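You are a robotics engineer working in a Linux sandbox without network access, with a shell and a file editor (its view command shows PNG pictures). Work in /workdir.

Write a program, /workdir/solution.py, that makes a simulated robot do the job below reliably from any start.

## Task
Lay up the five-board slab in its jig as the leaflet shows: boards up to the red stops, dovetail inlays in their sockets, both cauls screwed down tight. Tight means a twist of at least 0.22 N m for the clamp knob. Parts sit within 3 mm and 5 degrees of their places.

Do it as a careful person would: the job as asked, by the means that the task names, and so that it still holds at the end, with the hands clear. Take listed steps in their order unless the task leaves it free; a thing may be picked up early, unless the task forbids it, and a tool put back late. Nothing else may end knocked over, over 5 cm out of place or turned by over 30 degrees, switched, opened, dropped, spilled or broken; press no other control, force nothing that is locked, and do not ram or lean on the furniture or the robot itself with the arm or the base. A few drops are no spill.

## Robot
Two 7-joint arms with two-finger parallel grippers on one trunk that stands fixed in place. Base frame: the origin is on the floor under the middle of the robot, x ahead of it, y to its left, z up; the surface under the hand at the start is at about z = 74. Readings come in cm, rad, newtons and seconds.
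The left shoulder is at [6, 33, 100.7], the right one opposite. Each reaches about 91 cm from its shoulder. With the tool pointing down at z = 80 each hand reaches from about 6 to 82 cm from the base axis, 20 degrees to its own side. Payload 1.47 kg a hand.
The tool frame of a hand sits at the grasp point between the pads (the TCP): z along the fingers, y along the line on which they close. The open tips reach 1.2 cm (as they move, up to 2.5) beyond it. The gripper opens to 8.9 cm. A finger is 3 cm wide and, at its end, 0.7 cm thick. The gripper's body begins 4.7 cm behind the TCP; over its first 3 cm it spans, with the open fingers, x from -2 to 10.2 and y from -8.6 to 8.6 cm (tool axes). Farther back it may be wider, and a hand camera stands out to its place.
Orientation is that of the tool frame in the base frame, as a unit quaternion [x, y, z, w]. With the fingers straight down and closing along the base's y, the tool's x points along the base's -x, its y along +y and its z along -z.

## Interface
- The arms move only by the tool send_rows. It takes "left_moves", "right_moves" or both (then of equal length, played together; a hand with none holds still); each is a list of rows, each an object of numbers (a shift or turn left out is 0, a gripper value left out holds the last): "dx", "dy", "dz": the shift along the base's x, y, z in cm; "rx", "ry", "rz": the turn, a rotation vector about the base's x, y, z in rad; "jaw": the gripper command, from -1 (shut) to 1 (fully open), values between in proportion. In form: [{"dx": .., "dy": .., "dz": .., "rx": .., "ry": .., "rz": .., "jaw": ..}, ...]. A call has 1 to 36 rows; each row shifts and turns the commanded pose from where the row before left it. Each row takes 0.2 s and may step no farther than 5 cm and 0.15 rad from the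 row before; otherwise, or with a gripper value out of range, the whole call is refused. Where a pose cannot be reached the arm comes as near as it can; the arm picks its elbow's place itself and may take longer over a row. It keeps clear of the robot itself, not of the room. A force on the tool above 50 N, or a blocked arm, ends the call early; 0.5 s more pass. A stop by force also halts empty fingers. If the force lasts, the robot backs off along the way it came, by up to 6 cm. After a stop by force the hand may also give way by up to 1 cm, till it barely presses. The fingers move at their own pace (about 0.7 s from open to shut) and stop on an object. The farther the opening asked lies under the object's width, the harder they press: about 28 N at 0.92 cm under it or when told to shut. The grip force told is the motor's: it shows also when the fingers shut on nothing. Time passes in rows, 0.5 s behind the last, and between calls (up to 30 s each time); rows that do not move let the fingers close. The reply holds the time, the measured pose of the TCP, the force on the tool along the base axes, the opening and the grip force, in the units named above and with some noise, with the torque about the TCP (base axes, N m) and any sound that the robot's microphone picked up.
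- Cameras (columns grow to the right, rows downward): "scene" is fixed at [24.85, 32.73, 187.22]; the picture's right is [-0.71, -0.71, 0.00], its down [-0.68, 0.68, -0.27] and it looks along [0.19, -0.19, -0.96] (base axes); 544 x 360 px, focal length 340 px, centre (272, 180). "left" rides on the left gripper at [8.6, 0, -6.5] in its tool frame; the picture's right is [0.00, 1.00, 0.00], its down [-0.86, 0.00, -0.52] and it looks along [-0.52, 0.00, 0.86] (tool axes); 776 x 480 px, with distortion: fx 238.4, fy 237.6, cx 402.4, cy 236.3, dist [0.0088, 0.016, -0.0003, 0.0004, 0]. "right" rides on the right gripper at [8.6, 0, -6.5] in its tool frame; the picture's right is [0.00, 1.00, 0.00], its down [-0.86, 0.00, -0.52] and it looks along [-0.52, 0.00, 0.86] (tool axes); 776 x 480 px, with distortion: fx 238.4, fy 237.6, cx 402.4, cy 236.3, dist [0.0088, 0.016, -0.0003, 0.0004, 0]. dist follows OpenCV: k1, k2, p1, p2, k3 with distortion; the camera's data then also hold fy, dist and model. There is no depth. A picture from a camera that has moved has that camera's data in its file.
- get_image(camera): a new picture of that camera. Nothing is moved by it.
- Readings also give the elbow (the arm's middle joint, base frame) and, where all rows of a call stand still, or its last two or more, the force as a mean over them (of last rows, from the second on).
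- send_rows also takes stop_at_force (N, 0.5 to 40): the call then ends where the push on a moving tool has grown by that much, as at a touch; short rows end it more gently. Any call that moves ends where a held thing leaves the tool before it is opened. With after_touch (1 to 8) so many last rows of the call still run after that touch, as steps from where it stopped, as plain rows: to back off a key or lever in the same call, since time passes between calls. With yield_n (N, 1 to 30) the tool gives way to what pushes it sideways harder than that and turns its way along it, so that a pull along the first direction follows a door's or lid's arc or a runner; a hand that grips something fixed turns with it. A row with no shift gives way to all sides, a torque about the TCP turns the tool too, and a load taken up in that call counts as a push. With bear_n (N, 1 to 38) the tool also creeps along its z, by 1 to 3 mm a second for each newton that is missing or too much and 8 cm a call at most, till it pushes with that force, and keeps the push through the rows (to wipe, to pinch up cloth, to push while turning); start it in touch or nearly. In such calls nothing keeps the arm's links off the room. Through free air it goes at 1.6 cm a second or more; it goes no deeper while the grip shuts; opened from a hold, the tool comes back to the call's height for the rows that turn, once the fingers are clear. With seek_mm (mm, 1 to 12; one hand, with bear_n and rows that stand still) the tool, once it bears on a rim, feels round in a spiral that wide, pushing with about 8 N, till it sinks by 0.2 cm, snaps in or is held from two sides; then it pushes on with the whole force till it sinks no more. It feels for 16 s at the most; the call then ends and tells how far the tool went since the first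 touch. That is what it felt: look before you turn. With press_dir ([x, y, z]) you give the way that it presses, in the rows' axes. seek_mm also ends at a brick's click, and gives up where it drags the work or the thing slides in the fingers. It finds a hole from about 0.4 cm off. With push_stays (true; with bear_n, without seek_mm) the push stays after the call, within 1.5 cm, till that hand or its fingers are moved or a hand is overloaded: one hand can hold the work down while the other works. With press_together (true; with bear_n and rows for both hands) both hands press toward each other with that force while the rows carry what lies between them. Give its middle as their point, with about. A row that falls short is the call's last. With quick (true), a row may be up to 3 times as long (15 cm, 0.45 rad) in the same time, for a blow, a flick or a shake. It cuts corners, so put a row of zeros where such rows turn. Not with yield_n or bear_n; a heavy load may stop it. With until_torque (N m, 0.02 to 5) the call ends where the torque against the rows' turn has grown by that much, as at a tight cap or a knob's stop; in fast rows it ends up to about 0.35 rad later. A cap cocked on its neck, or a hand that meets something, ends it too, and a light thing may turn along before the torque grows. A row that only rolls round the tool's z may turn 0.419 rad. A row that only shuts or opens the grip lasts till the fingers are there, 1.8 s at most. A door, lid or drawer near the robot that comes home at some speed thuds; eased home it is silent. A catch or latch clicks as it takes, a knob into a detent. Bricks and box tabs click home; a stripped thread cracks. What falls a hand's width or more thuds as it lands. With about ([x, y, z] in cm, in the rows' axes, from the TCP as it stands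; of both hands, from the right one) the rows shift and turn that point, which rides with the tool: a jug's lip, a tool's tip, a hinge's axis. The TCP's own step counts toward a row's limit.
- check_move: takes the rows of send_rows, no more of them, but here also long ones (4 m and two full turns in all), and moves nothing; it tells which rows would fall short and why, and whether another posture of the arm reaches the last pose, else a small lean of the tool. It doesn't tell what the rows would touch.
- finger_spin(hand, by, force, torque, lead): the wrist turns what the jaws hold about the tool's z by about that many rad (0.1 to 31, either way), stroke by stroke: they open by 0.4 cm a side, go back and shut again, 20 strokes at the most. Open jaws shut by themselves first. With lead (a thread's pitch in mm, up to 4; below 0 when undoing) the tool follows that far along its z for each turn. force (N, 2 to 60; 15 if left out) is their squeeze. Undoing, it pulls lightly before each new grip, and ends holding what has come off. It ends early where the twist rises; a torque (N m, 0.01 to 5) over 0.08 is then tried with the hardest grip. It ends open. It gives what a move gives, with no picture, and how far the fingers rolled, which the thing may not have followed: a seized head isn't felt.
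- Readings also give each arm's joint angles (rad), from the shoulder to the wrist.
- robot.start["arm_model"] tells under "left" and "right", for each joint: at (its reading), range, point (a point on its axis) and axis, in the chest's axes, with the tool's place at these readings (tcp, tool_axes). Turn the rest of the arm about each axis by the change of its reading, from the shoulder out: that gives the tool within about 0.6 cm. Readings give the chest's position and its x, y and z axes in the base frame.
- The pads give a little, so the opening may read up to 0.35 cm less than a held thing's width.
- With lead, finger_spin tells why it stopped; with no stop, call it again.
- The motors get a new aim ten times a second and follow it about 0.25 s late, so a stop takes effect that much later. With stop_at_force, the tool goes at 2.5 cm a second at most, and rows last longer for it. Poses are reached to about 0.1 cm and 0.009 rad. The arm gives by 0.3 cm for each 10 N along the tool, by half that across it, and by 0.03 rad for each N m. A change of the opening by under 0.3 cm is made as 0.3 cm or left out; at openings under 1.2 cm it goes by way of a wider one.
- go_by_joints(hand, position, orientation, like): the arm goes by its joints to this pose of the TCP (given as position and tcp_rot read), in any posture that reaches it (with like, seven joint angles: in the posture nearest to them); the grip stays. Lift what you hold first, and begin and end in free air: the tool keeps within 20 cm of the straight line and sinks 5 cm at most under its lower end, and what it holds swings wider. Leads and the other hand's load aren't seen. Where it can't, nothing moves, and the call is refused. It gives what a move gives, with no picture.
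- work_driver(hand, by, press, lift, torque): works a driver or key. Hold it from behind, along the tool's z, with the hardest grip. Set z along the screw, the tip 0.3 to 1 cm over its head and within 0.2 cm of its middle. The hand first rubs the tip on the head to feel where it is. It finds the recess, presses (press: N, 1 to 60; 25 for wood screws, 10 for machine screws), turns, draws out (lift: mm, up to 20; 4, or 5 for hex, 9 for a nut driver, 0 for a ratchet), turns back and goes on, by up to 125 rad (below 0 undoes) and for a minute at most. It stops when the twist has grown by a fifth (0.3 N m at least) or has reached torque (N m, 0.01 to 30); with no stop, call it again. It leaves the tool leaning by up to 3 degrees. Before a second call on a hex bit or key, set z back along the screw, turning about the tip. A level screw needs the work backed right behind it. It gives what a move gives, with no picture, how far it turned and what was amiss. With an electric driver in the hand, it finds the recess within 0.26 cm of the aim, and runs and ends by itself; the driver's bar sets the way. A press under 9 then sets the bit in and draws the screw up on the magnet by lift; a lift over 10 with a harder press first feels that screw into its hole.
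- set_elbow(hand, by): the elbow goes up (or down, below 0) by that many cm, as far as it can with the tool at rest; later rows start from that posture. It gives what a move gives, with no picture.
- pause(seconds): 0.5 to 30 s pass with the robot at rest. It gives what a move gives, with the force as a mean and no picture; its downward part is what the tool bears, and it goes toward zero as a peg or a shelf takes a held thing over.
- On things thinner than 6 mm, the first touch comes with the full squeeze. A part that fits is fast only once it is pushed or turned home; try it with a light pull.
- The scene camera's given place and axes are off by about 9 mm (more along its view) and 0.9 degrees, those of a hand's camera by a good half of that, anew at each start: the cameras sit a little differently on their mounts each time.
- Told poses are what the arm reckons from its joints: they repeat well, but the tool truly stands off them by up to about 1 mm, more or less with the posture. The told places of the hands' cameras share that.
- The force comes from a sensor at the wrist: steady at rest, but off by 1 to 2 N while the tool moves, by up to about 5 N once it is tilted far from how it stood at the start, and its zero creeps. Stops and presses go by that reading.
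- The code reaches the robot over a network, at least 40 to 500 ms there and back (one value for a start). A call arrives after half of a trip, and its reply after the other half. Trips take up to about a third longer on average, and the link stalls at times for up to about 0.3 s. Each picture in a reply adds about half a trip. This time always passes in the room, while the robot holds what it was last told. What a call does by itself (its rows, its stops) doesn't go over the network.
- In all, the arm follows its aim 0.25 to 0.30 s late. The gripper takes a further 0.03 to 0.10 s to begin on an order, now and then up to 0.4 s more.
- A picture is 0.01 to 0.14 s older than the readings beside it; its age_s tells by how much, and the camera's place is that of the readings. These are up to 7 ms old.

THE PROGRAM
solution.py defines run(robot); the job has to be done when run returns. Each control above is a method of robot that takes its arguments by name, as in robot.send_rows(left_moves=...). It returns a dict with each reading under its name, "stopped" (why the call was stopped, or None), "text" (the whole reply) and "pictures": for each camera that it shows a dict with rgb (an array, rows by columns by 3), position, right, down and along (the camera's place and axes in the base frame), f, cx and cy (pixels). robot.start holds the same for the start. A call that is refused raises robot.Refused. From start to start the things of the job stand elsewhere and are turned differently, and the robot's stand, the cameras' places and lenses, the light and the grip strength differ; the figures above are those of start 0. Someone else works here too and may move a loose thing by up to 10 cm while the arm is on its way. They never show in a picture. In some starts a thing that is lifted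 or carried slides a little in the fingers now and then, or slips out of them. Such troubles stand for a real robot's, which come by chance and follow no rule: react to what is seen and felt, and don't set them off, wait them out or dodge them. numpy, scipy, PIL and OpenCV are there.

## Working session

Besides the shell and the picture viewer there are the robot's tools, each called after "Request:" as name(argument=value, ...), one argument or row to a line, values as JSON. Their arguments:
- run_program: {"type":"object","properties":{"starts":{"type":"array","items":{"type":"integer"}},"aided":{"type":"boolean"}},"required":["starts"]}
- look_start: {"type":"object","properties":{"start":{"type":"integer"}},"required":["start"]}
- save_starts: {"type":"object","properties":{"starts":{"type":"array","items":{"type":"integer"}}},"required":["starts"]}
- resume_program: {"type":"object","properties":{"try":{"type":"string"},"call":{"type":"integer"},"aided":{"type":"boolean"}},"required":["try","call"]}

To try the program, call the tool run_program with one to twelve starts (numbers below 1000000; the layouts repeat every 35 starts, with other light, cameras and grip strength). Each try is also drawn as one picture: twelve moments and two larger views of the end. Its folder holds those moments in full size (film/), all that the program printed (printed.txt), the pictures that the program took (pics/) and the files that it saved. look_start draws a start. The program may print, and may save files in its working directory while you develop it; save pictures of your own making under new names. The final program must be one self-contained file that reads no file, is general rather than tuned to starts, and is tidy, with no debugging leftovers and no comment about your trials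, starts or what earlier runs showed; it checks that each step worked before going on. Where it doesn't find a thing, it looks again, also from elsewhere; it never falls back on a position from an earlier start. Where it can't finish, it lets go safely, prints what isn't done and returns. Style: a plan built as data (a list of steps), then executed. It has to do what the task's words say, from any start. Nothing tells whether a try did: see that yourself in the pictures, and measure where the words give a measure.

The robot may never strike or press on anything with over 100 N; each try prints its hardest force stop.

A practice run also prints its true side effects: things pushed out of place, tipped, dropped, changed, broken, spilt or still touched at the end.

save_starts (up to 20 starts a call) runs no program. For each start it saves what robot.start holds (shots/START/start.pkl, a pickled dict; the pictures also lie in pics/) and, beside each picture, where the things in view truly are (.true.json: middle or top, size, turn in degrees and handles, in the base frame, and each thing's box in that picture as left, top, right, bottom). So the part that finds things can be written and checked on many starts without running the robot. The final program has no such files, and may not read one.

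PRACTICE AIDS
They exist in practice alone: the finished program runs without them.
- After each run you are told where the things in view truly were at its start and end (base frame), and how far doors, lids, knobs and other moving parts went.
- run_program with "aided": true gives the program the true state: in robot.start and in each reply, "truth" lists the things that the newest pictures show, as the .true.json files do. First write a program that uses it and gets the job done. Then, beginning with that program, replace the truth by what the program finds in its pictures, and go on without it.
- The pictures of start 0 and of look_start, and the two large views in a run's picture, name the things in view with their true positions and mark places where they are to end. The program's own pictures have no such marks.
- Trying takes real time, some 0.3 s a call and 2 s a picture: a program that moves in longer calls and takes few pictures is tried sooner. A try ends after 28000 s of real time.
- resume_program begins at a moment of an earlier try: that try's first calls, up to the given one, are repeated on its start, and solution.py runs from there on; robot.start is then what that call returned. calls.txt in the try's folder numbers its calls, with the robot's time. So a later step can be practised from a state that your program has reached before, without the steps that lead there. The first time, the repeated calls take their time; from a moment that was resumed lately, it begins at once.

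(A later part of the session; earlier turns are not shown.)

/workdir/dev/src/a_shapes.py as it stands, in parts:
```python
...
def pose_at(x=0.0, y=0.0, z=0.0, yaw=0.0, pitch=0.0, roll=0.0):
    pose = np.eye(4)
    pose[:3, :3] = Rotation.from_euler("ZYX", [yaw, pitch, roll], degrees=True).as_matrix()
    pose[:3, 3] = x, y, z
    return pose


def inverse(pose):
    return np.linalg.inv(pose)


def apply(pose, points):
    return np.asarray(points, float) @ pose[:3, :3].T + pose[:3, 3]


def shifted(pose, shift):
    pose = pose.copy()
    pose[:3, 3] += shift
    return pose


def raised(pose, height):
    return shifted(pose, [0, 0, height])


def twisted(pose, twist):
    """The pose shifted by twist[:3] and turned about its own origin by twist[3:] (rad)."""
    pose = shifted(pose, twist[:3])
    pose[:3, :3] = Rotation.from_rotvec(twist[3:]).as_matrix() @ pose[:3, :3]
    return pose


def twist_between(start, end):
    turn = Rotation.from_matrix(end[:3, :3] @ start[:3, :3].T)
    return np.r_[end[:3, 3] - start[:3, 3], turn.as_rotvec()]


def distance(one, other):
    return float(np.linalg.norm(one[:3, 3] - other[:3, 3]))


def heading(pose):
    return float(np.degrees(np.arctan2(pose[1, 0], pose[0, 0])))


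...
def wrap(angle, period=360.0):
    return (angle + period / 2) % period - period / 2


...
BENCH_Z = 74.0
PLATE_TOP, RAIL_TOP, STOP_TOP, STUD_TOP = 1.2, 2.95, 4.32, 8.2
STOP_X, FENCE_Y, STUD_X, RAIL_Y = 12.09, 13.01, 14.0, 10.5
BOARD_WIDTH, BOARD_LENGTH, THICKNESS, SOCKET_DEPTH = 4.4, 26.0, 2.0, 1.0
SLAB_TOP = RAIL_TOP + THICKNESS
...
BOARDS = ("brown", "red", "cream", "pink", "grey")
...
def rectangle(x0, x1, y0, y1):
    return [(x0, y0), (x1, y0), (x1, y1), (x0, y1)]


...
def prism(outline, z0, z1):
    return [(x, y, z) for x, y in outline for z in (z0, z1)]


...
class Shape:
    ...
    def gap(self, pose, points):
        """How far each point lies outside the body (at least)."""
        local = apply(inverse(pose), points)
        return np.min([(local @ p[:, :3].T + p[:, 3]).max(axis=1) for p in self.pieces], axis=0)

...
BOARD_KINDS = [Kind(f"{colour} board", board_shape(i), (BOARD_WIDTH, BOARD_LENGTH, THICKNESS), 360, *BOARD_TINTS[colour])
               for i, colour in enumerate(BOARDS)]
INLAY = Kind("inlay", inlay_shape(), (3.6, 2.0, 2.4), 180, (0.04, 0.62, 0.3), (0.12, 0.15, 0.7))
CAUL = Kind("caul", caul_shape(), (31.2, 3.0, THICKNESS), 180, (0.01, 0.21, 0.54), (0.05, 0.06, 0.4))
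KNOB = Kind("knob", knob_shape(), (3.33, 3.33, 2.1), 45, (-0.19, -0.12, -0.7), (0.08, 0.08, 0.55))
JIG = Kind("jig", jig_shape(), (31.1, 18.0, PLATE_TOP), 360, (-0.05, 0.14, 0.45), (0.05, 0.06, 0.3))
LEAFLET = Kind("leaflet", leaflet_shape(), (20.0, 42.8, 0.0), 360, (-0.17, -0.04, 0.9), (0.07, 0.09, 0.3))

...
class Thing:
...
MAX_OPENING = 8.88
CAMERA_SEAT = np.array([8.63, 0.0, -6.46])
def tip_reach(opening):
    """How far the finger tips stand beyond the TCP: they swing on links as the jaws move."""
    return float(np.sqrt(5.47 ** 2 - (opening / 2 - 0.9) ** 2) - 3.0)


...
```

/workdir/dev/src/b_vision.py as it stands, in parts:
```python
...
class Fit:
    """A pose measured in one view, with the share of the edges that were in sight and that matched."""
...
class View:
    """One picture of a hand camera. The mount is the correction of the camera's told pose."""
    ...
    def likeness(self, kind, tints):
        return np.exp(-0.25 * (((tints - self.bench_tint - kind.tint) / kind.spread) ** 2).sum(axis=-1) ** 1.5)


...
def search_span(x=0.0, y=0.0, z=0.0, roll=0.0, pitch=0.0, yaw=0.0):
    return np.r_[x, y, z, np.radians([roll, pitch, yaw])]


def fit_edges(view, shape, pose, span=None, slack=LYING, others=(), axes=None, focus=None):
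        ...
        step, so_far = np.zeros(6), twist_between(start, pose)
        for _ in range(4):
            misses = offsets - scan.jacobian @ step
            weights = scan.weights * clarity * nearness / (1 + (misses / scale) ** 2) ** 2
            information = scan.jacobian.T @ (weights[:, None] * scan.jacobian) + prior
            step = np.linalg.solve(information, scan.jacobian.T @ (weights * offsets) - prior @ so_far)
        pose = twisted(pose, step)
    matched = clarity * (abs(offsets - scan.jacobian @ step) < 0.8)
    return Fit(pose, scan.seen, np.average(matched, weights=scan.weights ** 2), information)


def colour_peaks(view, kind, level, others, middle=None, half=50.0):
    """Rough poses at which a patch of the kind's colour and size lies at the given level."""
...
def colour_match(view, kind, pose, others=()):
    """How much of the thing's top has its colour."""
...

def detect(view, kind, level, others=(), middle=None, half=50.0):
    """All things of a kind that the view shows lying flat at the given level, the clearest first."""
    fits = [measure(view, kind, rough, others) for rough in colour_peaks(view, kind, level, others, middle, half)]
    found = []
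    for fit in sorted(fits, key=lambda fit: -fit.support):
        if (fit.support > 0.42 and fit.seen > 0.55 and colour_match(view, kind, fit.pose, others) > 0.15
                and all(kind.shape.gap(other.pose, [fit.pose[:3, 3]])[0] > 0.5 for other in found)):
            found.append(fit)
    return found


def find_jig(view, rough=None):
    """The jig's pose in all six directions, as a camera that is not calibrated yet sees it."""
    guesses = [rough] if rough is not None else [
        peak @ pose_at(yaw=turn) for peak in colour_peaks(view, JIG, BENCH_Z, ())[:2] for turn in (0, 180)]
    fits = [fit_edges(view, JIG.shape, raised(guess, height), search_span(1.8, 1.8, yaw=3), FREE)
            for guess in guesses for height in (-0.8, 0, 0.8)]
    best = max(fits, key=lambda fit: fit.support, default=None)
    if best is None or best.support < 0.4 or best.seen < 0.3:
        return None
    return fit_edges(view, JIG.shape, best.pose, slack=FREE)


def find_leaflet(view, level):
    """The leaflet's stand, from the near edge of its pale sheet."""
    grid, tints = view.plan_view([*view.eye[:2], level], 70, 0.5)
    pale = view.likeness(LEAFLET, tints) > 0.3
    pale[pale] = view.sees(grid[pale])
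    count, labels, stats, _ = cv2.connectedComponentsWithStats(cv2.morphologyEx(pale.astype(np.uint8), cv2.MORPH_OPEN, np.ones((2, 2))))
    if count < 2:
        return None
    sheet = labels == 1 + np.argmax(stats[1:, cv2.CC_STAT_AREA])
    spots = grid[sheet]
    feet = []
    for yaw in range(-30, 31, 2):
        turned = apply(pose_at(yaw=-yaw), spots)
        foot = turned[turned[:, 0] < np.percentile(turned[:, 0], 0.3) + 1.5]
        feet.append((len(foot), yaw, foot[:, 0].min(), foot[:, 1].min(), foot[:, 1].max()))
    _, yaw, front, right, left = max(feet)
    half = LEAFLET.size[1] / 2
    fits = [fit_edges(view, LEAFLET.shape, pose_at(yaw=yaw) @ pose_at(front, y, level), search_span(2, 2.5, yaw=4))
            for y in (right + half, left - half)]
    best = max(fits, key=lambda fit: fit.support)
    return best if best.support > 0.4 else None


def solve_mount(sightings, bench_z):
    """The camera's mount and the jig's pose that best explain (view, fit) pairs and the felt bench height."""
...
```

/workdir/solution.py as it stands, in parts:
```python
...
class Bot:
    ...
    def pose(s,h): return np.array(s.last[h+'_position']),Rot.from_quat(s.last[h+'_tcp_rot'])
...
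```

View /workdir/view/m.png

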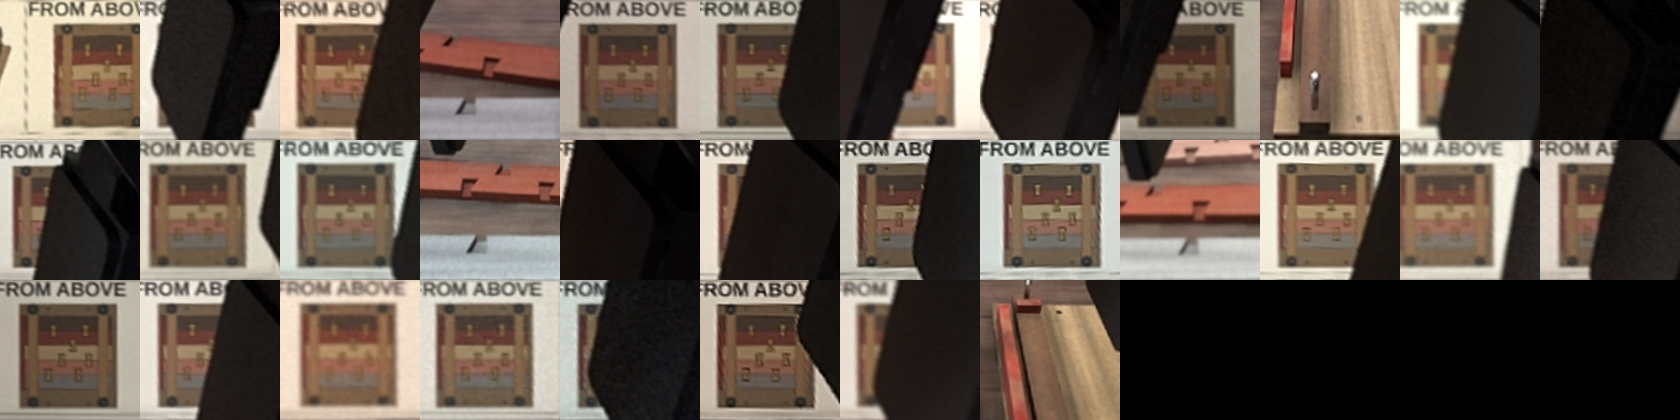

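```bash
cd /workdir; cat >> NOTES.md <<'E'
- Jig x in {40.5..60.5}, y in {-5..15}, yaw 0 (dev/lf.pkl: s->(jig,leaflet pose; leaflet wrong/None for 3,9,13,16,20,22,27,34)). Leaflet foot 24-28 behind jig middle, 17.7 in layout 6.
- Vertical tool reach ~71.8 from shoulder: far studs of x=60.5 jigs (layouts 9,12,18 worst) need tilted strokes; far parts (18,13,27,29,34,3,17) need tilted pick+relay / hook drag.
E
cat > dev/src/c_arm.py <<'E'
# ---------------------------------------------------------------- the arms

SHOULDERS = {"left": np.array([6.0, 33.0, 100.7]), "right": np.array([6.0, -33.0, 100.7])}
UPPER_ARM, FOREARM, WRIST_OFFSET, TOOL_LENGTH = 29.77, 35.12, 7.6, 24.7
POINT_DOWN = pose_at(roll=180)
HOVER = 4.5


class Trouble(Exception):
    """An attempt did not go as planned; the step may be tried again."""


def tool_pose(position, yaw, swing=(0, 0, 0)):
    """A tool that points down with its camera toward the yaw, then swung by a level rotation vector."""
    return twisted(pose_at(*position, yaw) @ POINT_DOWN, np.r_[0, 0, 0, swing])


def yaw_and_swing(tool):
    axis = np.cross([0, 0, -1], tool[:3, 2])
    swing = axis / (np.linalg.norm(axis) + 1e-12) * np.arctan2(np.linalg.norm(axis), -tool[2, 2])
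    return heading(twisted(tool, np.r_[0, 0, 0, -swing])), swing


def tips_at(x, y, z, opening, yaw, tilt=0.0, lean=0.0):
    """The tool pose that puts the middle of the finger tips at a point; tilt points them toward the camera's side."""
    return pose_at(x, y, z, yaw, -tilt, lean) @ pose_at(z=tip_reach(opening)) @ POINT_DOWN


@lru_cache(maxsize=None)
def hand_balls(opening):
    """The hand as balls (x, y, z, radius) in the tool frame."""
    tip, pad = tip_reach(opening), opening / 2
    knee = np.interp(opening, [0, 5.3, MAX_OPENING], [4.2, 6.4, 7.7]), np.interp(opening, [0, MAX_OPENING], [-4.5, -6.5])
    half = [(x, pad + radius, tip - back, radius)
            for back, radius in ((0.3, 0.37), (1.1, 0.6), (2.0, 0.62), (3.0, 0.62))
            for x in np.linspace(radius - 1.55, 1.55 - radius, 5)]
    half += [(0, *spot, 1.15) for spot in np.linspace((pad + 0.8, tip - 4.6), knee, 4)]
    half += [(x, y, z, 1.5) for x in (-1.2, 1.2) for y in (0.8, 2.4, 4.0) for z in (-5.8, -9)]
    half += [(-4.5, 0.6, -8.8, 1.6), (-4.5, 0.6, -11, 1.6), (9.4, 0, -8, 2.2), (6, 0, -10.7, 1.3)]
    half += [(0, 0.8, -back, 4.6) for back in (13, 18, 23, 28)]
    return np.vstack([half, np.multiply(half, [1, -1, 1, 1])])


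class Link:
    """The robot, with its newest readings."""

    def __init__(self, robot):
        self.robot, self.readings = robot, robot.start

    def call(self, control, **arguments):
        try:
            reply = getattr(self.robot, control)(**arguments)
        except self.robot.Refused as refusal:
            raise Trouble(f"{control} was refused: {refusal}") from refusal
        if "clock" in reply:
            self.readings = reply
        return reply


class Arm:
    """One arm. Rows are steps from the commanded pose, which is not told, so `aim` keeps track of it."""

    def __init__(self, link, name):
        self.link, self.name, self.shoulder = link, name, SHOULDERS[name]
        self.side = 1 if name == "left" else -1
        self.aim = self.tool
        self.mount = self.bench_tint = None
        self.load = self.load_pose = None

    def reading(self, what):
        return self.link.readings[f"{self.name}_{what}"]

    @property
    def tool(self):
        tool = pose_at(*self.reading("position"))
        tool[:3, :3] = Rotation.from_quat(self.reading("tcp_rot")).as_matrix()
        return tool

    @property
    def opening(self):
        return round(float(np.clip(self.reading("gripper_width"), 0, MAX_OPENING)), 2)

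    @property
    def force(self):
        return np.array(self.link.readings.get(f"{self.name}_mean force", self.reading("force")))

    def posture(self, tool):
        """For the arm in one plane with the tool: shoulder-to-wrist distance, wrist bend, last joint's roll."""
        reach = tool[:3, 3] - TOOL_LENGTH * tool[:3, 2] - self.shoulder
        x, y, down = reach @ tool[:3, :3]
        out = np.hypot(x, y) - WRIST_OFFSET
        stretch = np.hypot(out, down)
        fold = np.arccos(np.clip((stretch ** 2 + FOREARM ** 2 - UPPER_ARM ** 2) / (2 * stretch * FOREARM), -1, 1))
        return stretch, 77.25 - np.degrees(np.arctan2(down, out) + fold), np.degrees(np.arctan2(y, x))

    def strain(self, tool):
        """How awkward a pose is for the arm; infinite where it is out of reach or near a dead spot."""
        stretch, bend, roll = self.posture(tool)
        if not 17 < stretch < 64.0 or abs(roll) > 150 or bend < (12 if stretch < 54 else -18):
            return np.inf
        return max(0, stretch - 61) / 3 + max(0, abs(roll) - 115) / 35 + max(0, 21 - stretch) / 4

    def send(self, rows, **options):
        return self.link.call("send_rows", **{f"{self.name}_moves": rows}, **options)

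    def line(self, start, end, pace):
        """Poses, one a row, that ease from start to end without rolling the last joint through its stop."""
        states = []
        for tool in (start, end):
            yaw, swing = yaw_and_swing(tool)
            roll = np.degrees(self.side * self.reading("joint angles")[6]) if tool is self.aim else self.posture(tool)[2]
            out = tool[:3, 3] - self.shoulder
            near = np.degrees(np.arctan2(out[1], out[0])) + roll
            states.append(np.r_[tool[:3, 3], np.radians(near + wrap(yaw - near)), swing])
        change = states[1] - states[0]
        if abs(wrap(np.degrees(change[3]))) < 15:
            change[3] = np.radians(wrap(np.degrees(change[3])))
        need = max(np.linalg.norm(change[:3]) / pace, (abs(change[3]) + np.linalg.norm(change[4:])) / 0.14)
        speeds = np.r_[0.3, 0.7, np.ones(int(np.ceil(need)) - 2), 0.7, 0.3] if need > 1 else np.ones(1)
        states = [states[0] + share * change for share in np.cumsum(speeds) / speeds.sum()]
        return [tool_pose(state[:3], np.degrees(state[3]), state[4:]) for state in states]

    def route(self, stations, pace):
        return [tool for start, end in zip([self.aim, *stations], stations) for tool in self.line(start, end, pace)]

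    def rows(self, poses):
        return [dict(zip(("dx", "dy", "dz", "rx", "ry", "rz"), twist_between(start, end).tolist()))
                for start, end in zip([self.aim, *poses], poses)]

    def follow(self, poses, **options):
        """Go through the poses, and tell why the robot stopped early if it did."""
        for first in range(0, len(poses), 36):
            batch = poses[first:first + 36]
            stopped = self.send(self.rows(batch), **options)["stopped"]
            self.aim = self.tool if stopped or distance(self.tool, batch[-1]) > 1.0 else batch[-1]
            if stopped:
                return stopped
            if self.aim is not batch[-1]:
                raise Trouble(f"the {self.name} arm fell short")
        return None

    def move(self, *stations, pace=4.0):
        """A move through free air."""
        stopped = self.follow(self.route(stations, min(pace, 2.5) if self.load else pace))
        if stopped:
            raise Trouble(stopped)
        error = twist_between(self.aim, self.tool)
        self.aim = twisted(self.aim, error * (0.3 if np.linalg.norm(error * [1, 1, 1, 15, 15, 15]) < 0.35 else 1))
        self.check_load()

    def feel(self, target, newtons, pace=0.3):
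        """Move toward the target till something pushes back, and tell whether something did."""
        stopped = self.follow(self.route([target], pace), stop_at_force=newtons)
        self.check_load()
        return bool(stopped)

    def settle(self, target, points, tolerance):
        """Trim the aim till the given points of the tool stand over their targets: the joints move in small steps."""
        for trial in range(9):
            if np.linalg.norm((apply(self.tool, points) - apply(target, points))[:, :2], axis=1).max() < tolerance * (1 + trial / 8):
                return
            self.move(raised(target, 0.12 * (trial % 3)))

    def rest(self):
        """Stand still for a moment, and tell the mean force."""
        self.send([{}, {}])
        return self.force

    def jaws(self, opening):
        opening = min(opening, MAX_OPENING)
        if abs(opening - self.opening) > 0.15:
            self.send([{"jaw": 2 * opening / MAX_OPENING - 1}])

    def check_load(self):
        if self.load and self.opening < 0.6:
            raise Trouble(f"the {self.load.kind.name} slipped out of the fingers")

    def tidy(self):
        """Bring the elbow back up if the joints have wandered; the hand must be high above the bench."""
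        joints = self.reading("joint angles")
        if max(abs(joints[2]) / 1.5, abs(joints[4]) / 0.8) < 1 and joints[5] > 0:
            return
        out = self.tool[:3, 3] - self.shoulder
        like = [-self.side * np.arctan2(out[1], out[0]), 0, 0, joints[3], 0, 1, self.side * np.radians(self.posture(self.tool)[2])]
        self.link.call("go_by_joints", hand=self.name, position=self.reading("position"),
                       orientation=self.reading("tcp_rot"), like=[float(angle) for angle in like])
        self.aim = self.tool

    def picture(self):
        self.send([{}])
        picture = self.link.call("get_image", camera=self.name)["pictures"][self.name]
        return View(picture, self.tool, self.opening, self.mount, self.bench_tint)


E
cat > dev/src/d_bench.py <<'E'
# ---------------------------------------------------------------- the bench

STOCK = {**{kind: 1 for kind in BOARD_KINDS}, CAUL: 2, INLAY: 7, KNOB: 4}


@dataclass(eq=False)
class Grip:
    """A way to hold a part: the tool's pose in the part's frame. Only an exact grip will do for fitting it."""
    tool: np.ndarray
    width: float
    cost: float
    exact: bool


def grip_at(x, y, z, width, yaw, tilt, cost, exact, lean=0.0):
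    z = max(z, 0.25 + 1.5 * abs(np.sin(np.radians(tilt))) + (width / 2 + 1.1) * abs(np.sin(np.radians(lean))))
    return Grip(tips_at(x, y, z, width, yaw, tilt, lean), width, cost + abs(tilt) / 12 + abs(lean) / 3, exact)


def small_grip(z, width, yaw, tilt, cost, exact):
    """A grip that keeps the pads on the middle of a small part however far the hand is tilted."""
    ahead = 0.8 * np.sin(np.radians(tilt))
    return grip_at(*apply(pose_at(yaw=yaw), [ahead, 0, z]), width, yaw, tilt, cost, exact)


@lru_cache(maxsize=None)
def grips_for(kind):
    tilts = (0, 10, -10, 20, -20, 30, 38, 45, 52)
    if kind is INLAY:
        grips = [small_grip(1.2, 3.6, yaw, tilt, 0, True) for yaw in (90, -90) for tilt in tilts[:5]]
        for yaw, tilt in product(range(0, 360, 30), tilts):
            width = 3.6 * abs(np.sin(np.radians(yaw))) + 2.0 * abs(np.cos(np.radians(yaw)))
            grips.append(small_grip(0.6, width, yaw, tilt, {90: 0, 0: 0.5}.get(yaw % 180, 4), False))
    elif kind is KNOB:
        grips = [small_grip(0.55, 3.33, yaw, tilt, 0, abs(tilt) <= 20) for yaw in range(0, 360, 45) for tilt in tilts]
    elif kind is CAUL:
        grips = [grip_at(sign * along, 0, 0.3, 3.0, 90 - 90 * sign, tilt, abs(along) / 6, along == 5.7 and abs(tilt) <= 20)
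                 for sign in (1, -1) for along in (0, 3, -3, 5.7, -5.7) for tilt in tilts[:6]]
    else:
        grips = [grip_at(0, along, 0.3, 4.4, yaw, tilt, (along / 4) ** 2, lean == 0, lean)
                 for yaw in (90, -90) for along in (0, 2, -2, 4, -4, 6, -6) for tilt in (*tilts[:6], -30)
                 for lean in (0, 5, -5, 9, -9)]
    return sorted(grips, key=lambda grip: grip.cost)


class Bench:
    """What is known of the things on the bench, and where a hand can go among them."""

    def __init__(self):
        self.jig, self.things = None, []

    @property
    def level(self):
        return BENCH_Z if self.jig is None else self.jig[2, 3]

    def loose(self, kind=None):
        return [thing for thing in self.things if thing.kind in STOCK and not thing.placed and kind in (None, thing.kind)]

    def others(self, *things):
        return [thing for thing in self.things if thing not in things]

    def clearance(self, points, radii=0.0, ignore=None):
        least = np.inf
        for thing in self.others(ignore):
            if np.min(np.linalg.norm(points - thing.pose[:3, 3], axis=1) - radii) < thing.kind.shape.radius + 3:
                least = min(least, np.min(thing.kind.shape.gap(thing.pose, points) - radii))
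        return least

    def hand_clearance(self, tool, opening, ignore=None):
        balls = hand_balls(round(opening, 1))
        points = apply(tool, balls[:, :3])
        if np.min(points[:, 2] - balls[:, 3]) < self.level:
            return -1.0
        return self.clearance(points, balls[:, 3], ignore)

    def is_open(self, arm, poses):
        """Whether the hand and its load can pass through these poses with room to spare."""
        balls = hand_balls(round(arm.opening, 1))
        if arm.load:
            load = apply(arm.load_pose, arm.load.kind.shape.points)
            balls = np.vstack([balls, np.c_[load, np.zeros(len(load))]])
        halfway = [twisted(a, twist_between(a, b) / 2) for a, b in zip(poses, poses[1:])]
        gaps = [self.clearance(apply(tool, balls[:, :3]), balls[:, 3]) for tool in [arm.aim, *halfway, *poses]]
        return min(gaps) > min(1.5, gaps[0] - 0.15, gaps[-1] - 0.15)

    def travel(self, arm, target):
        """Take the hand to a pose in free air, no higher than the things in between require."""
        start, floor = arm.aim, max(arm.aim[2, 3], target[2, 3])
        ways = [[target]] if not arm.load and min(start[2, 3], target[2, 3]) > self.level + 6.5 else []
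        for height in floor + np.arange(0, 14, 1.5):
            up, over = raised(start, height - start[2, 3]), raised(target, height - target[2, 3])
            ways.append([up, over, target])
        for height, back in product((floor + 3, floor + 8, floor + 13), (8, 16)):
            up, over = raised(start, height - start[2, 3]), raised(target, height - target[2, 3])
            ways.append([up, shifted(up, [-back, 0, 0]), shifted(over, [-back, 0, 0]), over, target])
        for stations in ways:
            poses = arm.route(stations, 2.5)
            if max(arm.posture(tool)[0] for tool in poses) < 64.5 and self.is_open(arm, poses):
                return arm.move(*stations)
        raise Trouble(f"no clear way for the {arm.name} hand")

    def viewpoint(self, arm, points, yaws):
        """The nearest pose from which the hand's camera has all the points in sight."""
        middle, options = (points.min(axis=0) + points.max(axis=0)) / 2, []
        home = (arm.shoulder - middle) * [1, 1, 0]
        home /= np.linalg.norm(home)
        for rank, yaw in enumerate(yaws):
            tool = tool_pose(middle, yaw)
            for height, angle, back in product((14, 17, 20, 24, 28, 33, 39), (0, 10, 20, 30), (-12, -6, 0, 4, 8, 13, 19, 26)):
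                eye = tool[:3, 0] * height * np.tan(np.radians(angle)) + home * back + [0, 0, height]
                options.append((np.linalg.norm(eye) + 0.3 * abs(back) + 3 * rank, shifted(tool, eye - tool[:3, :3] @ CAMERA_SEAT)))
        for _, tool in sorted(options, key=lambda option: option[0]):
            x, y, z = (apply(inverse(tool), points) - CAMERA_SEAT).T
            inward, aside = np.degrees(np.arctan2(-x, z)), abs(y) / np.hypot(x, z)
            in_sight = (inward > -8) & (((inward < 36) & (aside < 1.15)) | ((inward < 55) & (aside < 0.2)))
            if in_sight.all() and arm.strain(tool) < 0.7 and self.hand_clearance(tool, MAX_OPENING) > 2:
                return tool
        return None

    def observe(self, view, middle, half):
        """Bring the loose things around a point up to date with a picture."""
        for thing in self.loose():
            if np.linalg.norm(thing.pose[:2, 3] - middle[:2]) < half:
                others = self.others(thing)
                fit = fit_edges(view, thing.kind.shape, thing.pose, search_span(0.5, 0.5, yaw=8 if thing.kind.small else 2), others=others)
                if convincing(view, thing.kind, fit, others):
                    thing.pose = fit.pose
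                elif fit.seen > 0.8:
                    self.things.remove(thing)
        for kind, count in STOCK.items():
            if kind.small or sum(thing.kind is kind for thing in self.things) < count:
                for fit in detect(view, kind, self.level, self.things, middle, half + (0 if kind.small else 14)):
                    self.things.append(Thing(kind, fit.pose))

    def opening_for(self, tool, width, ignore, spares=(2.0, 1.3, 0.8)):
        """How wide the jaws can be on the way down to a grip, or None if there is no room."""
        for spare in spares:
            if all(self.hand_clearance(raised(tool, lift), width + spare, ignore) > 0.2 * spare for lift in (0, 2, HOVER)):
                return width + spare
        return None

    def holds(self, arms, thing, pose, exact):
        """The (cost, arm, grip) by which a thing at a pose is within reach, the cheapest first."""
        holds = [(grip.cost + max(arm.strain(pose @ grip.tool), arm.strain(raised(pose @ grip.tool, HOVER))), arm, grip)
                 for arm in arms for grip in grips_for(thing.kind) if grip.exact or not exact]
        return sorted((hold for hold in holds if np.isfinite(hold[0])), key=lambda hold: hold[0])

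    def transfer(self, arms, thing, pose, goals, exact):
        """The cheapest (cost, arm, grip, goal) that takes a thing from a pose to one of the goals, or None."""
        best = None
        for cost, arm, grip in self.holds(arms, thing, pose, exact):
            if best and cost >= best[0]:
                break
            ends = [(max(arm.strain(goal @ grip.tool), arm.strain(raised(goal @ grip.tool, HOVER)))
                     + abs(arm.posture(goal @ grip.tool)[2] - arm.posture(pose @ grip.tool)[2]) / 400, goal) for goal in goals]
            ends = sorted((end for end in ends if np.isfinite(end[0])), key=lambda end: end[0])
            opening = self.opening_for(pose @ grip.tool, grip.width, thing) if ends else None
            for extra, goal in ends if opening else ():
                if self.opening_for(goal @ grip.tool, grip.width, thing, (0.8,)):
                    total = cost + extra + (grip.width + 2.0 - opening)
                    best = min(best or (np.inf,), (total, arm, grip, goal), key=lambda option: option[0])
                    break
        return best

    def resting_places(self, thing):
        """Free spots beside the jig, or on the slab, where a part can be set down to be gripped anew."""
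        if thing.kind.small:
            spots = [(x, y, 0) for x in (-13, -8, -3, 2, 7, 12) for y in (-20, -25, -30, -36, -42, 21)]
            if sum(other.placed for other in self.things) >= len(BOARDS):
                spots += [(x, y, SLAB_TOP) for x in (-7.7, -3.3, 1.1, 5.5) for y in (-RAIL_Y, RAIL_Y - 0.5)]
        elif thing.kind is CAUL:
            spots = [(x, y, 0) for x in (-3, 2) for y in (-19, -22, -26, -30, -35)]
        else:
            spots = [(x, y, 0) for x in (-13, -7, 0, 7, 12) for y in (31, 36)]
        for spot in spots:
            turns = range(0, 360, 45 if thing.kind.small else 180)
            poses = [self.jig @ pose_at(*spot, yaw) for yaw in turns]
            lift = 1.6 if spot[2] else 0
            yield from (pose for pose in poses if self.clearance(apply(raised(pose, lift), thing.kind.shape.points[::3]), ignore=thing) > 1.5)

    def relay(self, arms, thing, goals):
        """A transfer to a resting place from which the part can go to a goal, or at least gets nearer to one."""
        holds = [hold for hold in self.holds(arms, thing, thing.pose, False)
                 if self.opening_for(thing.pose @ hold[2].tool, hold[2].width, thing)][:12]
        options = []
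        for place in self.resting_places(thing) if holds else ():
            for cost, arm, grip in holds:
                tool = place @ grip.tool
                turn = abs(arm.posture(tool)[2] - arm.posture(thing.pose @ grip.tool)[2])
                way = distance(thing.pose, place) + distance(place, goals[0])
                options.append((cost + max(arm.strain(tool), arm.strain(raised(tool, HOVER))) + turn / 200 + way / 30, arm, grip, place))
        nearer, tried = None, set()
        for option in sorted(options, key=lambda option: option[0]):
            cost, arm, grip, place = option
            if np.isfinite(cost) and id(place) not in tried and self.opening_for(place @ grip.tool, grip.width, thing, (1.3,)):
                tried.add(id(place))
                if self.transfer(arms, thing, place, goals, True):
                    return option
                if not nearer and np.linalg.norm(place[:2, 3]) < np.linalg.norm(thing.pose[:2, 3]) - 4:
                    nearer = option
        return nearer


E
cat > dev/src/e_job.py <<'E'
# ---------------------------------------------------------------- the work


def board_place(index):
    return pose_at(STOP_X - (index + 0.5) * BOARD_WIDTH, FENCE_Y - BOARD_LENGTH / 2, RAIL_TOP)


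class Joiner:
    """The skills that the plan's steps call on."""

    def __init__(self, robot):
        self.link = Link(robot)
        self.arms = [Arm(self.link, name) for name in SHOULDERS]
        self.left, self.right = self.arms
        self.bench = Bench()
        self.parked = set()

    # ---- getting about and looking

    def park(self, arm):
        if arm not in self.parked:
            yaw = np.clip(wrap(heading(arm.aim)), -90, 90)
            self.bench.travel(arm, tool_pose([40, arm.side * 58, self.bench.level + 28], yaw))
            self.parked.add(arm)
            arm.tidy()

    def go(self, arm, target):
        """Travel with one arm, with the other out of its way."""
        self.park(self.left if arm is self.right else self.right)
        self.parked.discard(arm)
        self.bench.travel(arm, target)

    def look(self, arms, points, yaws=None):
        """A picture of the points, by the first of the arms that can take one."""
        for arm in arms:
            turns = yaws or sorted(range(-135, 181, 45), key=lambda yaw: abs(wrap(yaw - heading(arm.aim))))
            viewpoint = self.bench.viewpoint(arm, points, turns)
            if viewpoint is not None:
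                self.go(arm, viewpoint)
                arm.jaws(MAX_OPENING)
                return arm.picture()
        raise Trouble("no camera can be brought to see the place")

    def area(self, x0, x1, y0, y1, z=0.0):
        return apply(self.bench.jig, prism(rectangle(x0, x1, y0, y1), z, z))

    def nearest_arms(self, point):
        return sorted(self.arms, key=lambda arm: np.linalg.norm(point - arm.shoulder) + 15 * (arm in self.parked))

    def find_fixtures(self):
        """Find the jig and the leaflet's stand, roughly, from high up."""
        for arm in self.arms:
            arm.bench_tint = arm.picture().bench_tint
        jig = leaflet = None
        for x, y in product((44, 36), (14, 26, 2)):
            self.go(self.left, tool_pose([x, y, BENCH_Z + 38], 90))
            self.left.tidy()
            view = self.left.picture()
            jig = jig or find_jig(view)
            leaflet = leaflet or find_leaflet(view, BENCH_Z)
            if jig and leaflet:
                self.bench.jig = pose_at(*jig.pose[:2, 3], BENCH_Z, heading(jig.pose))
                self.bench.things = [Thing(JIG, self.bench.jig), Thing(LEAFLET, leaflet.pose)]
                return
        raise Trouble("the jig and its leaflet are not in sight")

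    def calibrate(self, name):
        """Find a camera's true mount from pictures of the jig and a touch on its plate."""
        arm, bench, sightings = getattr(self, name), self.bench, []
        for yaw in arm.side * np.array([90, 0, -90]):
            view = self.look([arm], self.area(-11, 11, -11, 11, 2), [yaw, yaw - 20, yaw + 20, yaw - 40, yaw + 40])
            sightings.append((view, find_jig(view, bench.jig)))
        if not all(fit for _, fit in sightings):
            raise Trouble("the jig is not clear in the pictures")
        touch = bench.jig @ tips_at(-7, 3 * arm.side, PLATE_TOP, 3.0, -90 * arm.side)
        arm.jaws(3.0)
        self.go(arm, raised(touch, 2 * HOVER))
        arm.move(raised(touch, 2))
        if not arm.feel(raised(touch, -2), 3, 0.15):
            raise Trouble("the jig's plate was not felt")
        arm.follow([raised(arm.aim, -0.1)])
        level = arm.tool[2, 3] - tip_reach(arm.opening) - PLATE_TOP
        arm.move(raised(touch, 2 * HOVER))
        mount, jig, misfit = solve_mount(sightings, level)
        if misfit > 2.5:
            raise Trouble("the pictures of the jig do not agree")
        arm.mount, bench.jig = mount, jig
        bench.things[0].pose = jig

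    def survey(self, kinds=tuple(STOCK)):
        """Look the bench over, from more and more places, till all parts of these kinds are accounted for."""
        areas = [(-18, 28, 16, 46), (-18, 28, -44, -14), (-18, 28, -60, -34), (-18, 28, 30, 58), (-22, 26, -16, 16),
                 (14, 32, 0, 30), (14, 32, -34, -6), (10, 32, -56, -30), (14, 34, 24, 52),
                 (-20, 4, -38, -14), (-20, 4, -58, -34), (-20, 4, 16, 44), (-6, 16, -44, -16), (-6, 16, 18, 46)]
        for area in areas:
            missing = [kind for kind in kinds if sum(thing.kind is kind for thing in self.bench.things) < STOCK[kind]]
            if not missing:
                return
            points = self.area(*area)
            middle = points.mean(axis=0)
            self.bench.observe(self.look(self.nearest_arms(middle), points), middle, 34)

    def look_closely(self, arm, thing, yaw):
        """Look at a thing and its neighbours, and tell whether it still lies where it was."""
        before = thing.pose
        view = self.look([arm], apply(thing.pose, thing.kind.shape.corners), [yaw + turn for turn in (0, 30, -30, 60, -60, 90, -90, 180)])
        self.bench.observe(view, before[:3, 3], 16)
        return thing in self.bench.things and distance(before, thing.pose) < 0.7

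    # ---- taking and carrying

    def pick(self, arm, thing, grip):
        target = thing.pose @ grip.tool
        opening = self.bench.opening_for(target, grip.width, thing, (2.0, 1.3, 0.8, 0.6))
        if not opening:
            raise Trouble(f"no room for the fingers at the {thing.kind.name}")
        arm.jaws(opening)
        self.go(arm, raised(target, HOVER))
        if arm.feel(target, 5, 0.45) and distance(arm.tool, target) > 0.3:
            raise Trouble(f"the fingers met something above the {thing.kind.name}")
        arm.jaws(0)
        if arm.opening < 0.6 or (grip.exact and abs(arm.opening - grip.width + 0.1) > 0.4):
            raise Trouble(f"the fingers missed the {thing.kind.name}")
        arm.load, arm.load_pose = thing, inverse(arm.tool) @ thing.pose
        self.bench.things.remove(thing)
        arm.move(raised(target, HOVER), pace=1.5)

    def inspect_load(self, arm):
        """Measure how the part sits in the fingers now, and return the picture."""
        view, kind, tool = arm.picture(), arm.load.kind, arm.tool
        turn = 15 if kind.small else 5
        slack = np.array([0.5, 0.1, 0.3, 0.015, 0.15, 0.015])
        fits = [fit_edges(view, kind.shape, tool @ arm.load_pose, search_span(x=0.6 * wide, y=0.2, z=0.5 * wide, pitch=turn * wide),
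                          slack, axes=tool[:3, :3]) for wide in (0.4, 1, 2)]
        best = max(fits, key=lambda fit: fit.support + 0.04 * (fit is fits[0]))
        if best.support < 0.45:
            raise Trouble(f"the {kind.name} is not clear in the fingers")
        arm.load_pose = inverse(tool) @ best.pose
        return view

    def carry(self, arm, pose):
        """Bring the load to a pose in free air, whatever it does in the fingers; return the last picture."""
        for _ in range(4):
            self.go(arm, pose @ inverse(arm.load_pose))
            view = self.inspect_load(arm)
            error = twist_between(arm.tool @ arm.load_pose, pose)
            if np.linalg.norm(error[:3]) < 0.5 and np.linalg.norm(error[3:]) < 0.05:
                return view
        raise Trouble(f"the {arm.load.kind.name} keeps moving in the fingers")

    def release(self, arm, spare=0.9):
        thing, arm.load = arm.load, None
        thing.pose = arm.tool @ arm.load_pose
        self.bench.things.append(thing)
        arm.jaws(arm.opening + spare)
        arm.move(raised(arm.aim, HOVER), pace=2)
        return thing

    def set_down(self, arm, pose):
        self.carry(arm, raised(pose, HOVER if pose[2, 3] < self.bench.level + 2 else 3.2))
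        target = pose @ inverse(arm.load_pose)
        arm.feel(raised(target, -0.3), 4)
        if arm.tool[2, 3] - target[2, 3] > 0.5:
            raise Trouble(f"the {arm.load.kind.name} met something on its way down")
        return self.release(arm)

    def drag_nearer(self, thing):
        """Hook the finger tips behind a long part that is too far to grip, and draw it toward the robot."""
        across = 0 if thing.kind in BOARD_KINDS else 90
        for pull, tilt, along, arm, side in product((11, 7, 4), (10, 20, 30, 38, 45, 50), (0, 3, -3), self.arms, (0, 180)):
            frame, slope = thing.pose @ pose_at(yaw=across + side), np.radians(tilt)
            behind = min(thing.kind.size[:2]) / 2 + 0.7 + np.tan(slope) + 1.5 * np.cos(slope)
            hook = frame @ tips_at(behind, along, 1.0 + 1.5 * np.sin(slope), 7.0, 0, tilt)
            drawn = -pull * frame[:3, 0]
            if (drawn[0] < 0 and all(np.isfinite(arm.strain(tool)) for tool in (hook, raised(hook, HOVER), shifted(hook, drawn)))
                    and all(self.bench.hand_clearance(shifted(hook, share * drawn), 7.0, thing) > 0.5 for share in (0, 0.5, 1))
                    and all(self.bench.clearance(apply(thing.pose, thing.kind.shape.points) + share * drawn, ignore=thing) > 0.3 + 1.5 * (share == 1)
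                            for share in (0.3, 0.6, 1))):
                if self.look_closely(arm, thing, heading(hook)):
                    arm.jaws(7.0)
                    self.go(arm, raised(hook, HOVER))
                    if not arm.feel(hook, 5):
                        arm.feel(shifted(hook, drawn), 12, 0.5)
                        thing.pose = shifted(thing.pose, drawn * max(0, distance(arm.tool, hook) - 0.8) / pull)
                    arm.move(raised(arm.aim, HOVER))
                return True
        return False

    def fetch(self, kind, place):
        """Take a loose part of the kind in a grip that can bring it to the place; return the arm and the goal."""
        bench = self.bench
        goals = [place @ pose_at(yaw=turn) for turn in np.arange(0, 360, kind.period)]
        for _ in range(12):
            if not bench.loose(kind):
                self.survey([kind])
            things = sorted(bench.loose(kind), key=lambda thing: thing.failures + distance(thing.pose, place) / 100)
            if not things:
                raise Trouble(f"no {kind.name} is in sight")
            direct = [(thing, bench.transfer(self.arms, thing, thing.pose, goals, True)) for thing in things]
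            direct = sorted(((thing, plan) for thing, plan in direct if plan), key=lambda pair: pair[1][0] + 2 * pair[0].failures)
            relayed = ((thing, bench.relay(self.arms, thing, goals)) for thing in things)
            thing, plan = next((pair for pair in direct or relayed if pair[1]), (None, None))
            if not plan:
                if kind.small or not any(self.drag_nearer(thing) for thing in things):
                    raise Trouble(f"no way to grip the {kind.name}")
                continue
            _, arm, grip, goal = plan
            if self.look_closely(arm, thing, heading(thing.pose @ grip.tool)):
                thing.failures += 1
                self.pick(arm, thing, grip)
                thing.failures -= 1
                if direct:
                    return arm, goal
                self.set_down(arm, goal)
        raise Trouble(f"the {kind.name} could not be brought into a good grip")

    # ---- boards

    def push(self, x, y, direction, travel):
        """Push the boards from a point of their outline (jig frame) along x or y till they are held by the jig."""
        jig, opening = self.bench.jig, 6.0
        back = np.multiply(direction, [2.2, opening / 2 + 1.9, 0])
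        way = jig[:3, :3] @ np.array(direction, float)
        for tilt, arm in product((0, 10, 20), sorted(self.arms, key=lambda arm: arm in self.parked)):
            start = jig @ tips_at(x - back[0], y - back[1], 2.4, opening, 0, tilt)
            end = shifted(start, way * (travel + 1.8))
            if all(np.isfinite(arm.strain(tool)) for tool in (raised(start, HOVER), start, end)):
                if distance(arm.aim, start) > 5 or abs((arm.aim[:3, 3] - start[:3, 3]) @ way) > 0.5:
                    arm.move(raised(arm.aim, max(0, start[2, 3] + HOVER - arm.aim[2, 3])))
                    arm.jaws(opening)
                    self.go(arm, raised(start, HOVER))
                if arm.feel(start, 5, 0.5):
                    raise Trouble("the fingers met something beside the boards")
                held = arm.feel(end, 6, 0.2)
                arm.move(shifted(arm.aim, -1.2 * way), pace=1)
                if not held:
                    raise Trouble("the boards were not felt at the stops")
                return arm
        raise Trouble("the boards are out of reach")

    def measure_boards(self, view, count):
        """Where the first so many boards lie, each in the frame of its place."""
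        bench = self.bench
        jig = fit_edges(view, JIG.shape, bench.jig, search_span(0.3, 0.3, yaw=0.5), others=bench.others(bench.things[0])).pose
        errors = []
        for index, kind in enumerate(BOARD_KINDS[:count]):
            board = next(thing for thing in bench.things if thing.kind is kind)
            fit = fit_edges(view, kind.shape, jig @ board_place(index), search_span(0.6, 0.9, yaw=1.5), others=bench.others(board))
            if fit.support < 0.5:
                raise Trouble(f"the {kind.name} is not seen in its place")
            errors.append(inverse(jig @ board_place(index)) @ fit.pose)
            board.pose = bench.jig @ board_place(index) @ errors[-1]
        return errors

    def look_at_slab(self):
        points = self.area(-10, 12, -13, 14, SLAB_TOP)
        return self.look(self.nearest_arms(points.mean(axis=0)), points)

    def lay_board(self, index):
        """Set a board on the rails with room for the fingers, then slide it up to the stops."""
        place, room = board_place(index), 2.1
        arm, goal = self.fetch(BOARD_KINDS[index], self.bench.jig @ place @ pose_at(-room, -0.5))
        board = self.set_down(arm, goal)
        self.push(place[0, 3] - room - BOARD_WIDTH / 2, 0, (1, 0, 0), room)
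        board.pose = self.bench.jig @ place @ pose_at(0, -0.5)
        error = self.measure_boards(self.look_at_slab(), index + 1)[-1]
        if abs(error[0, 3]) > 0.3:
            raise Trouble("the board is not up to the stops")
        board.placed = True

    def square_boards(self):
        """Push every board against the fence, and all of them against the stops."""
        for index in range(len(BOARDS)):
            self.push(board_place(index)[0, 3], FENCE_Y - BOARD_LENGTH - 0.6, (0, 1, 0), 0.6)
        self.push(STOP_X - len(BOARDS) * BOARD_WIDTH - 0.3, 0, (1, 0, 0), 0.3)
        errors = np.array([error[:2, 3] for error in self.measure_boards(self.look_at_slab(), len(BOARDS))])
        if abs(errors).max() > 0.2 or abs(np.diff(errors[:, 1])).max() > 0.07:
            raise Trouble("the boards are not flush")

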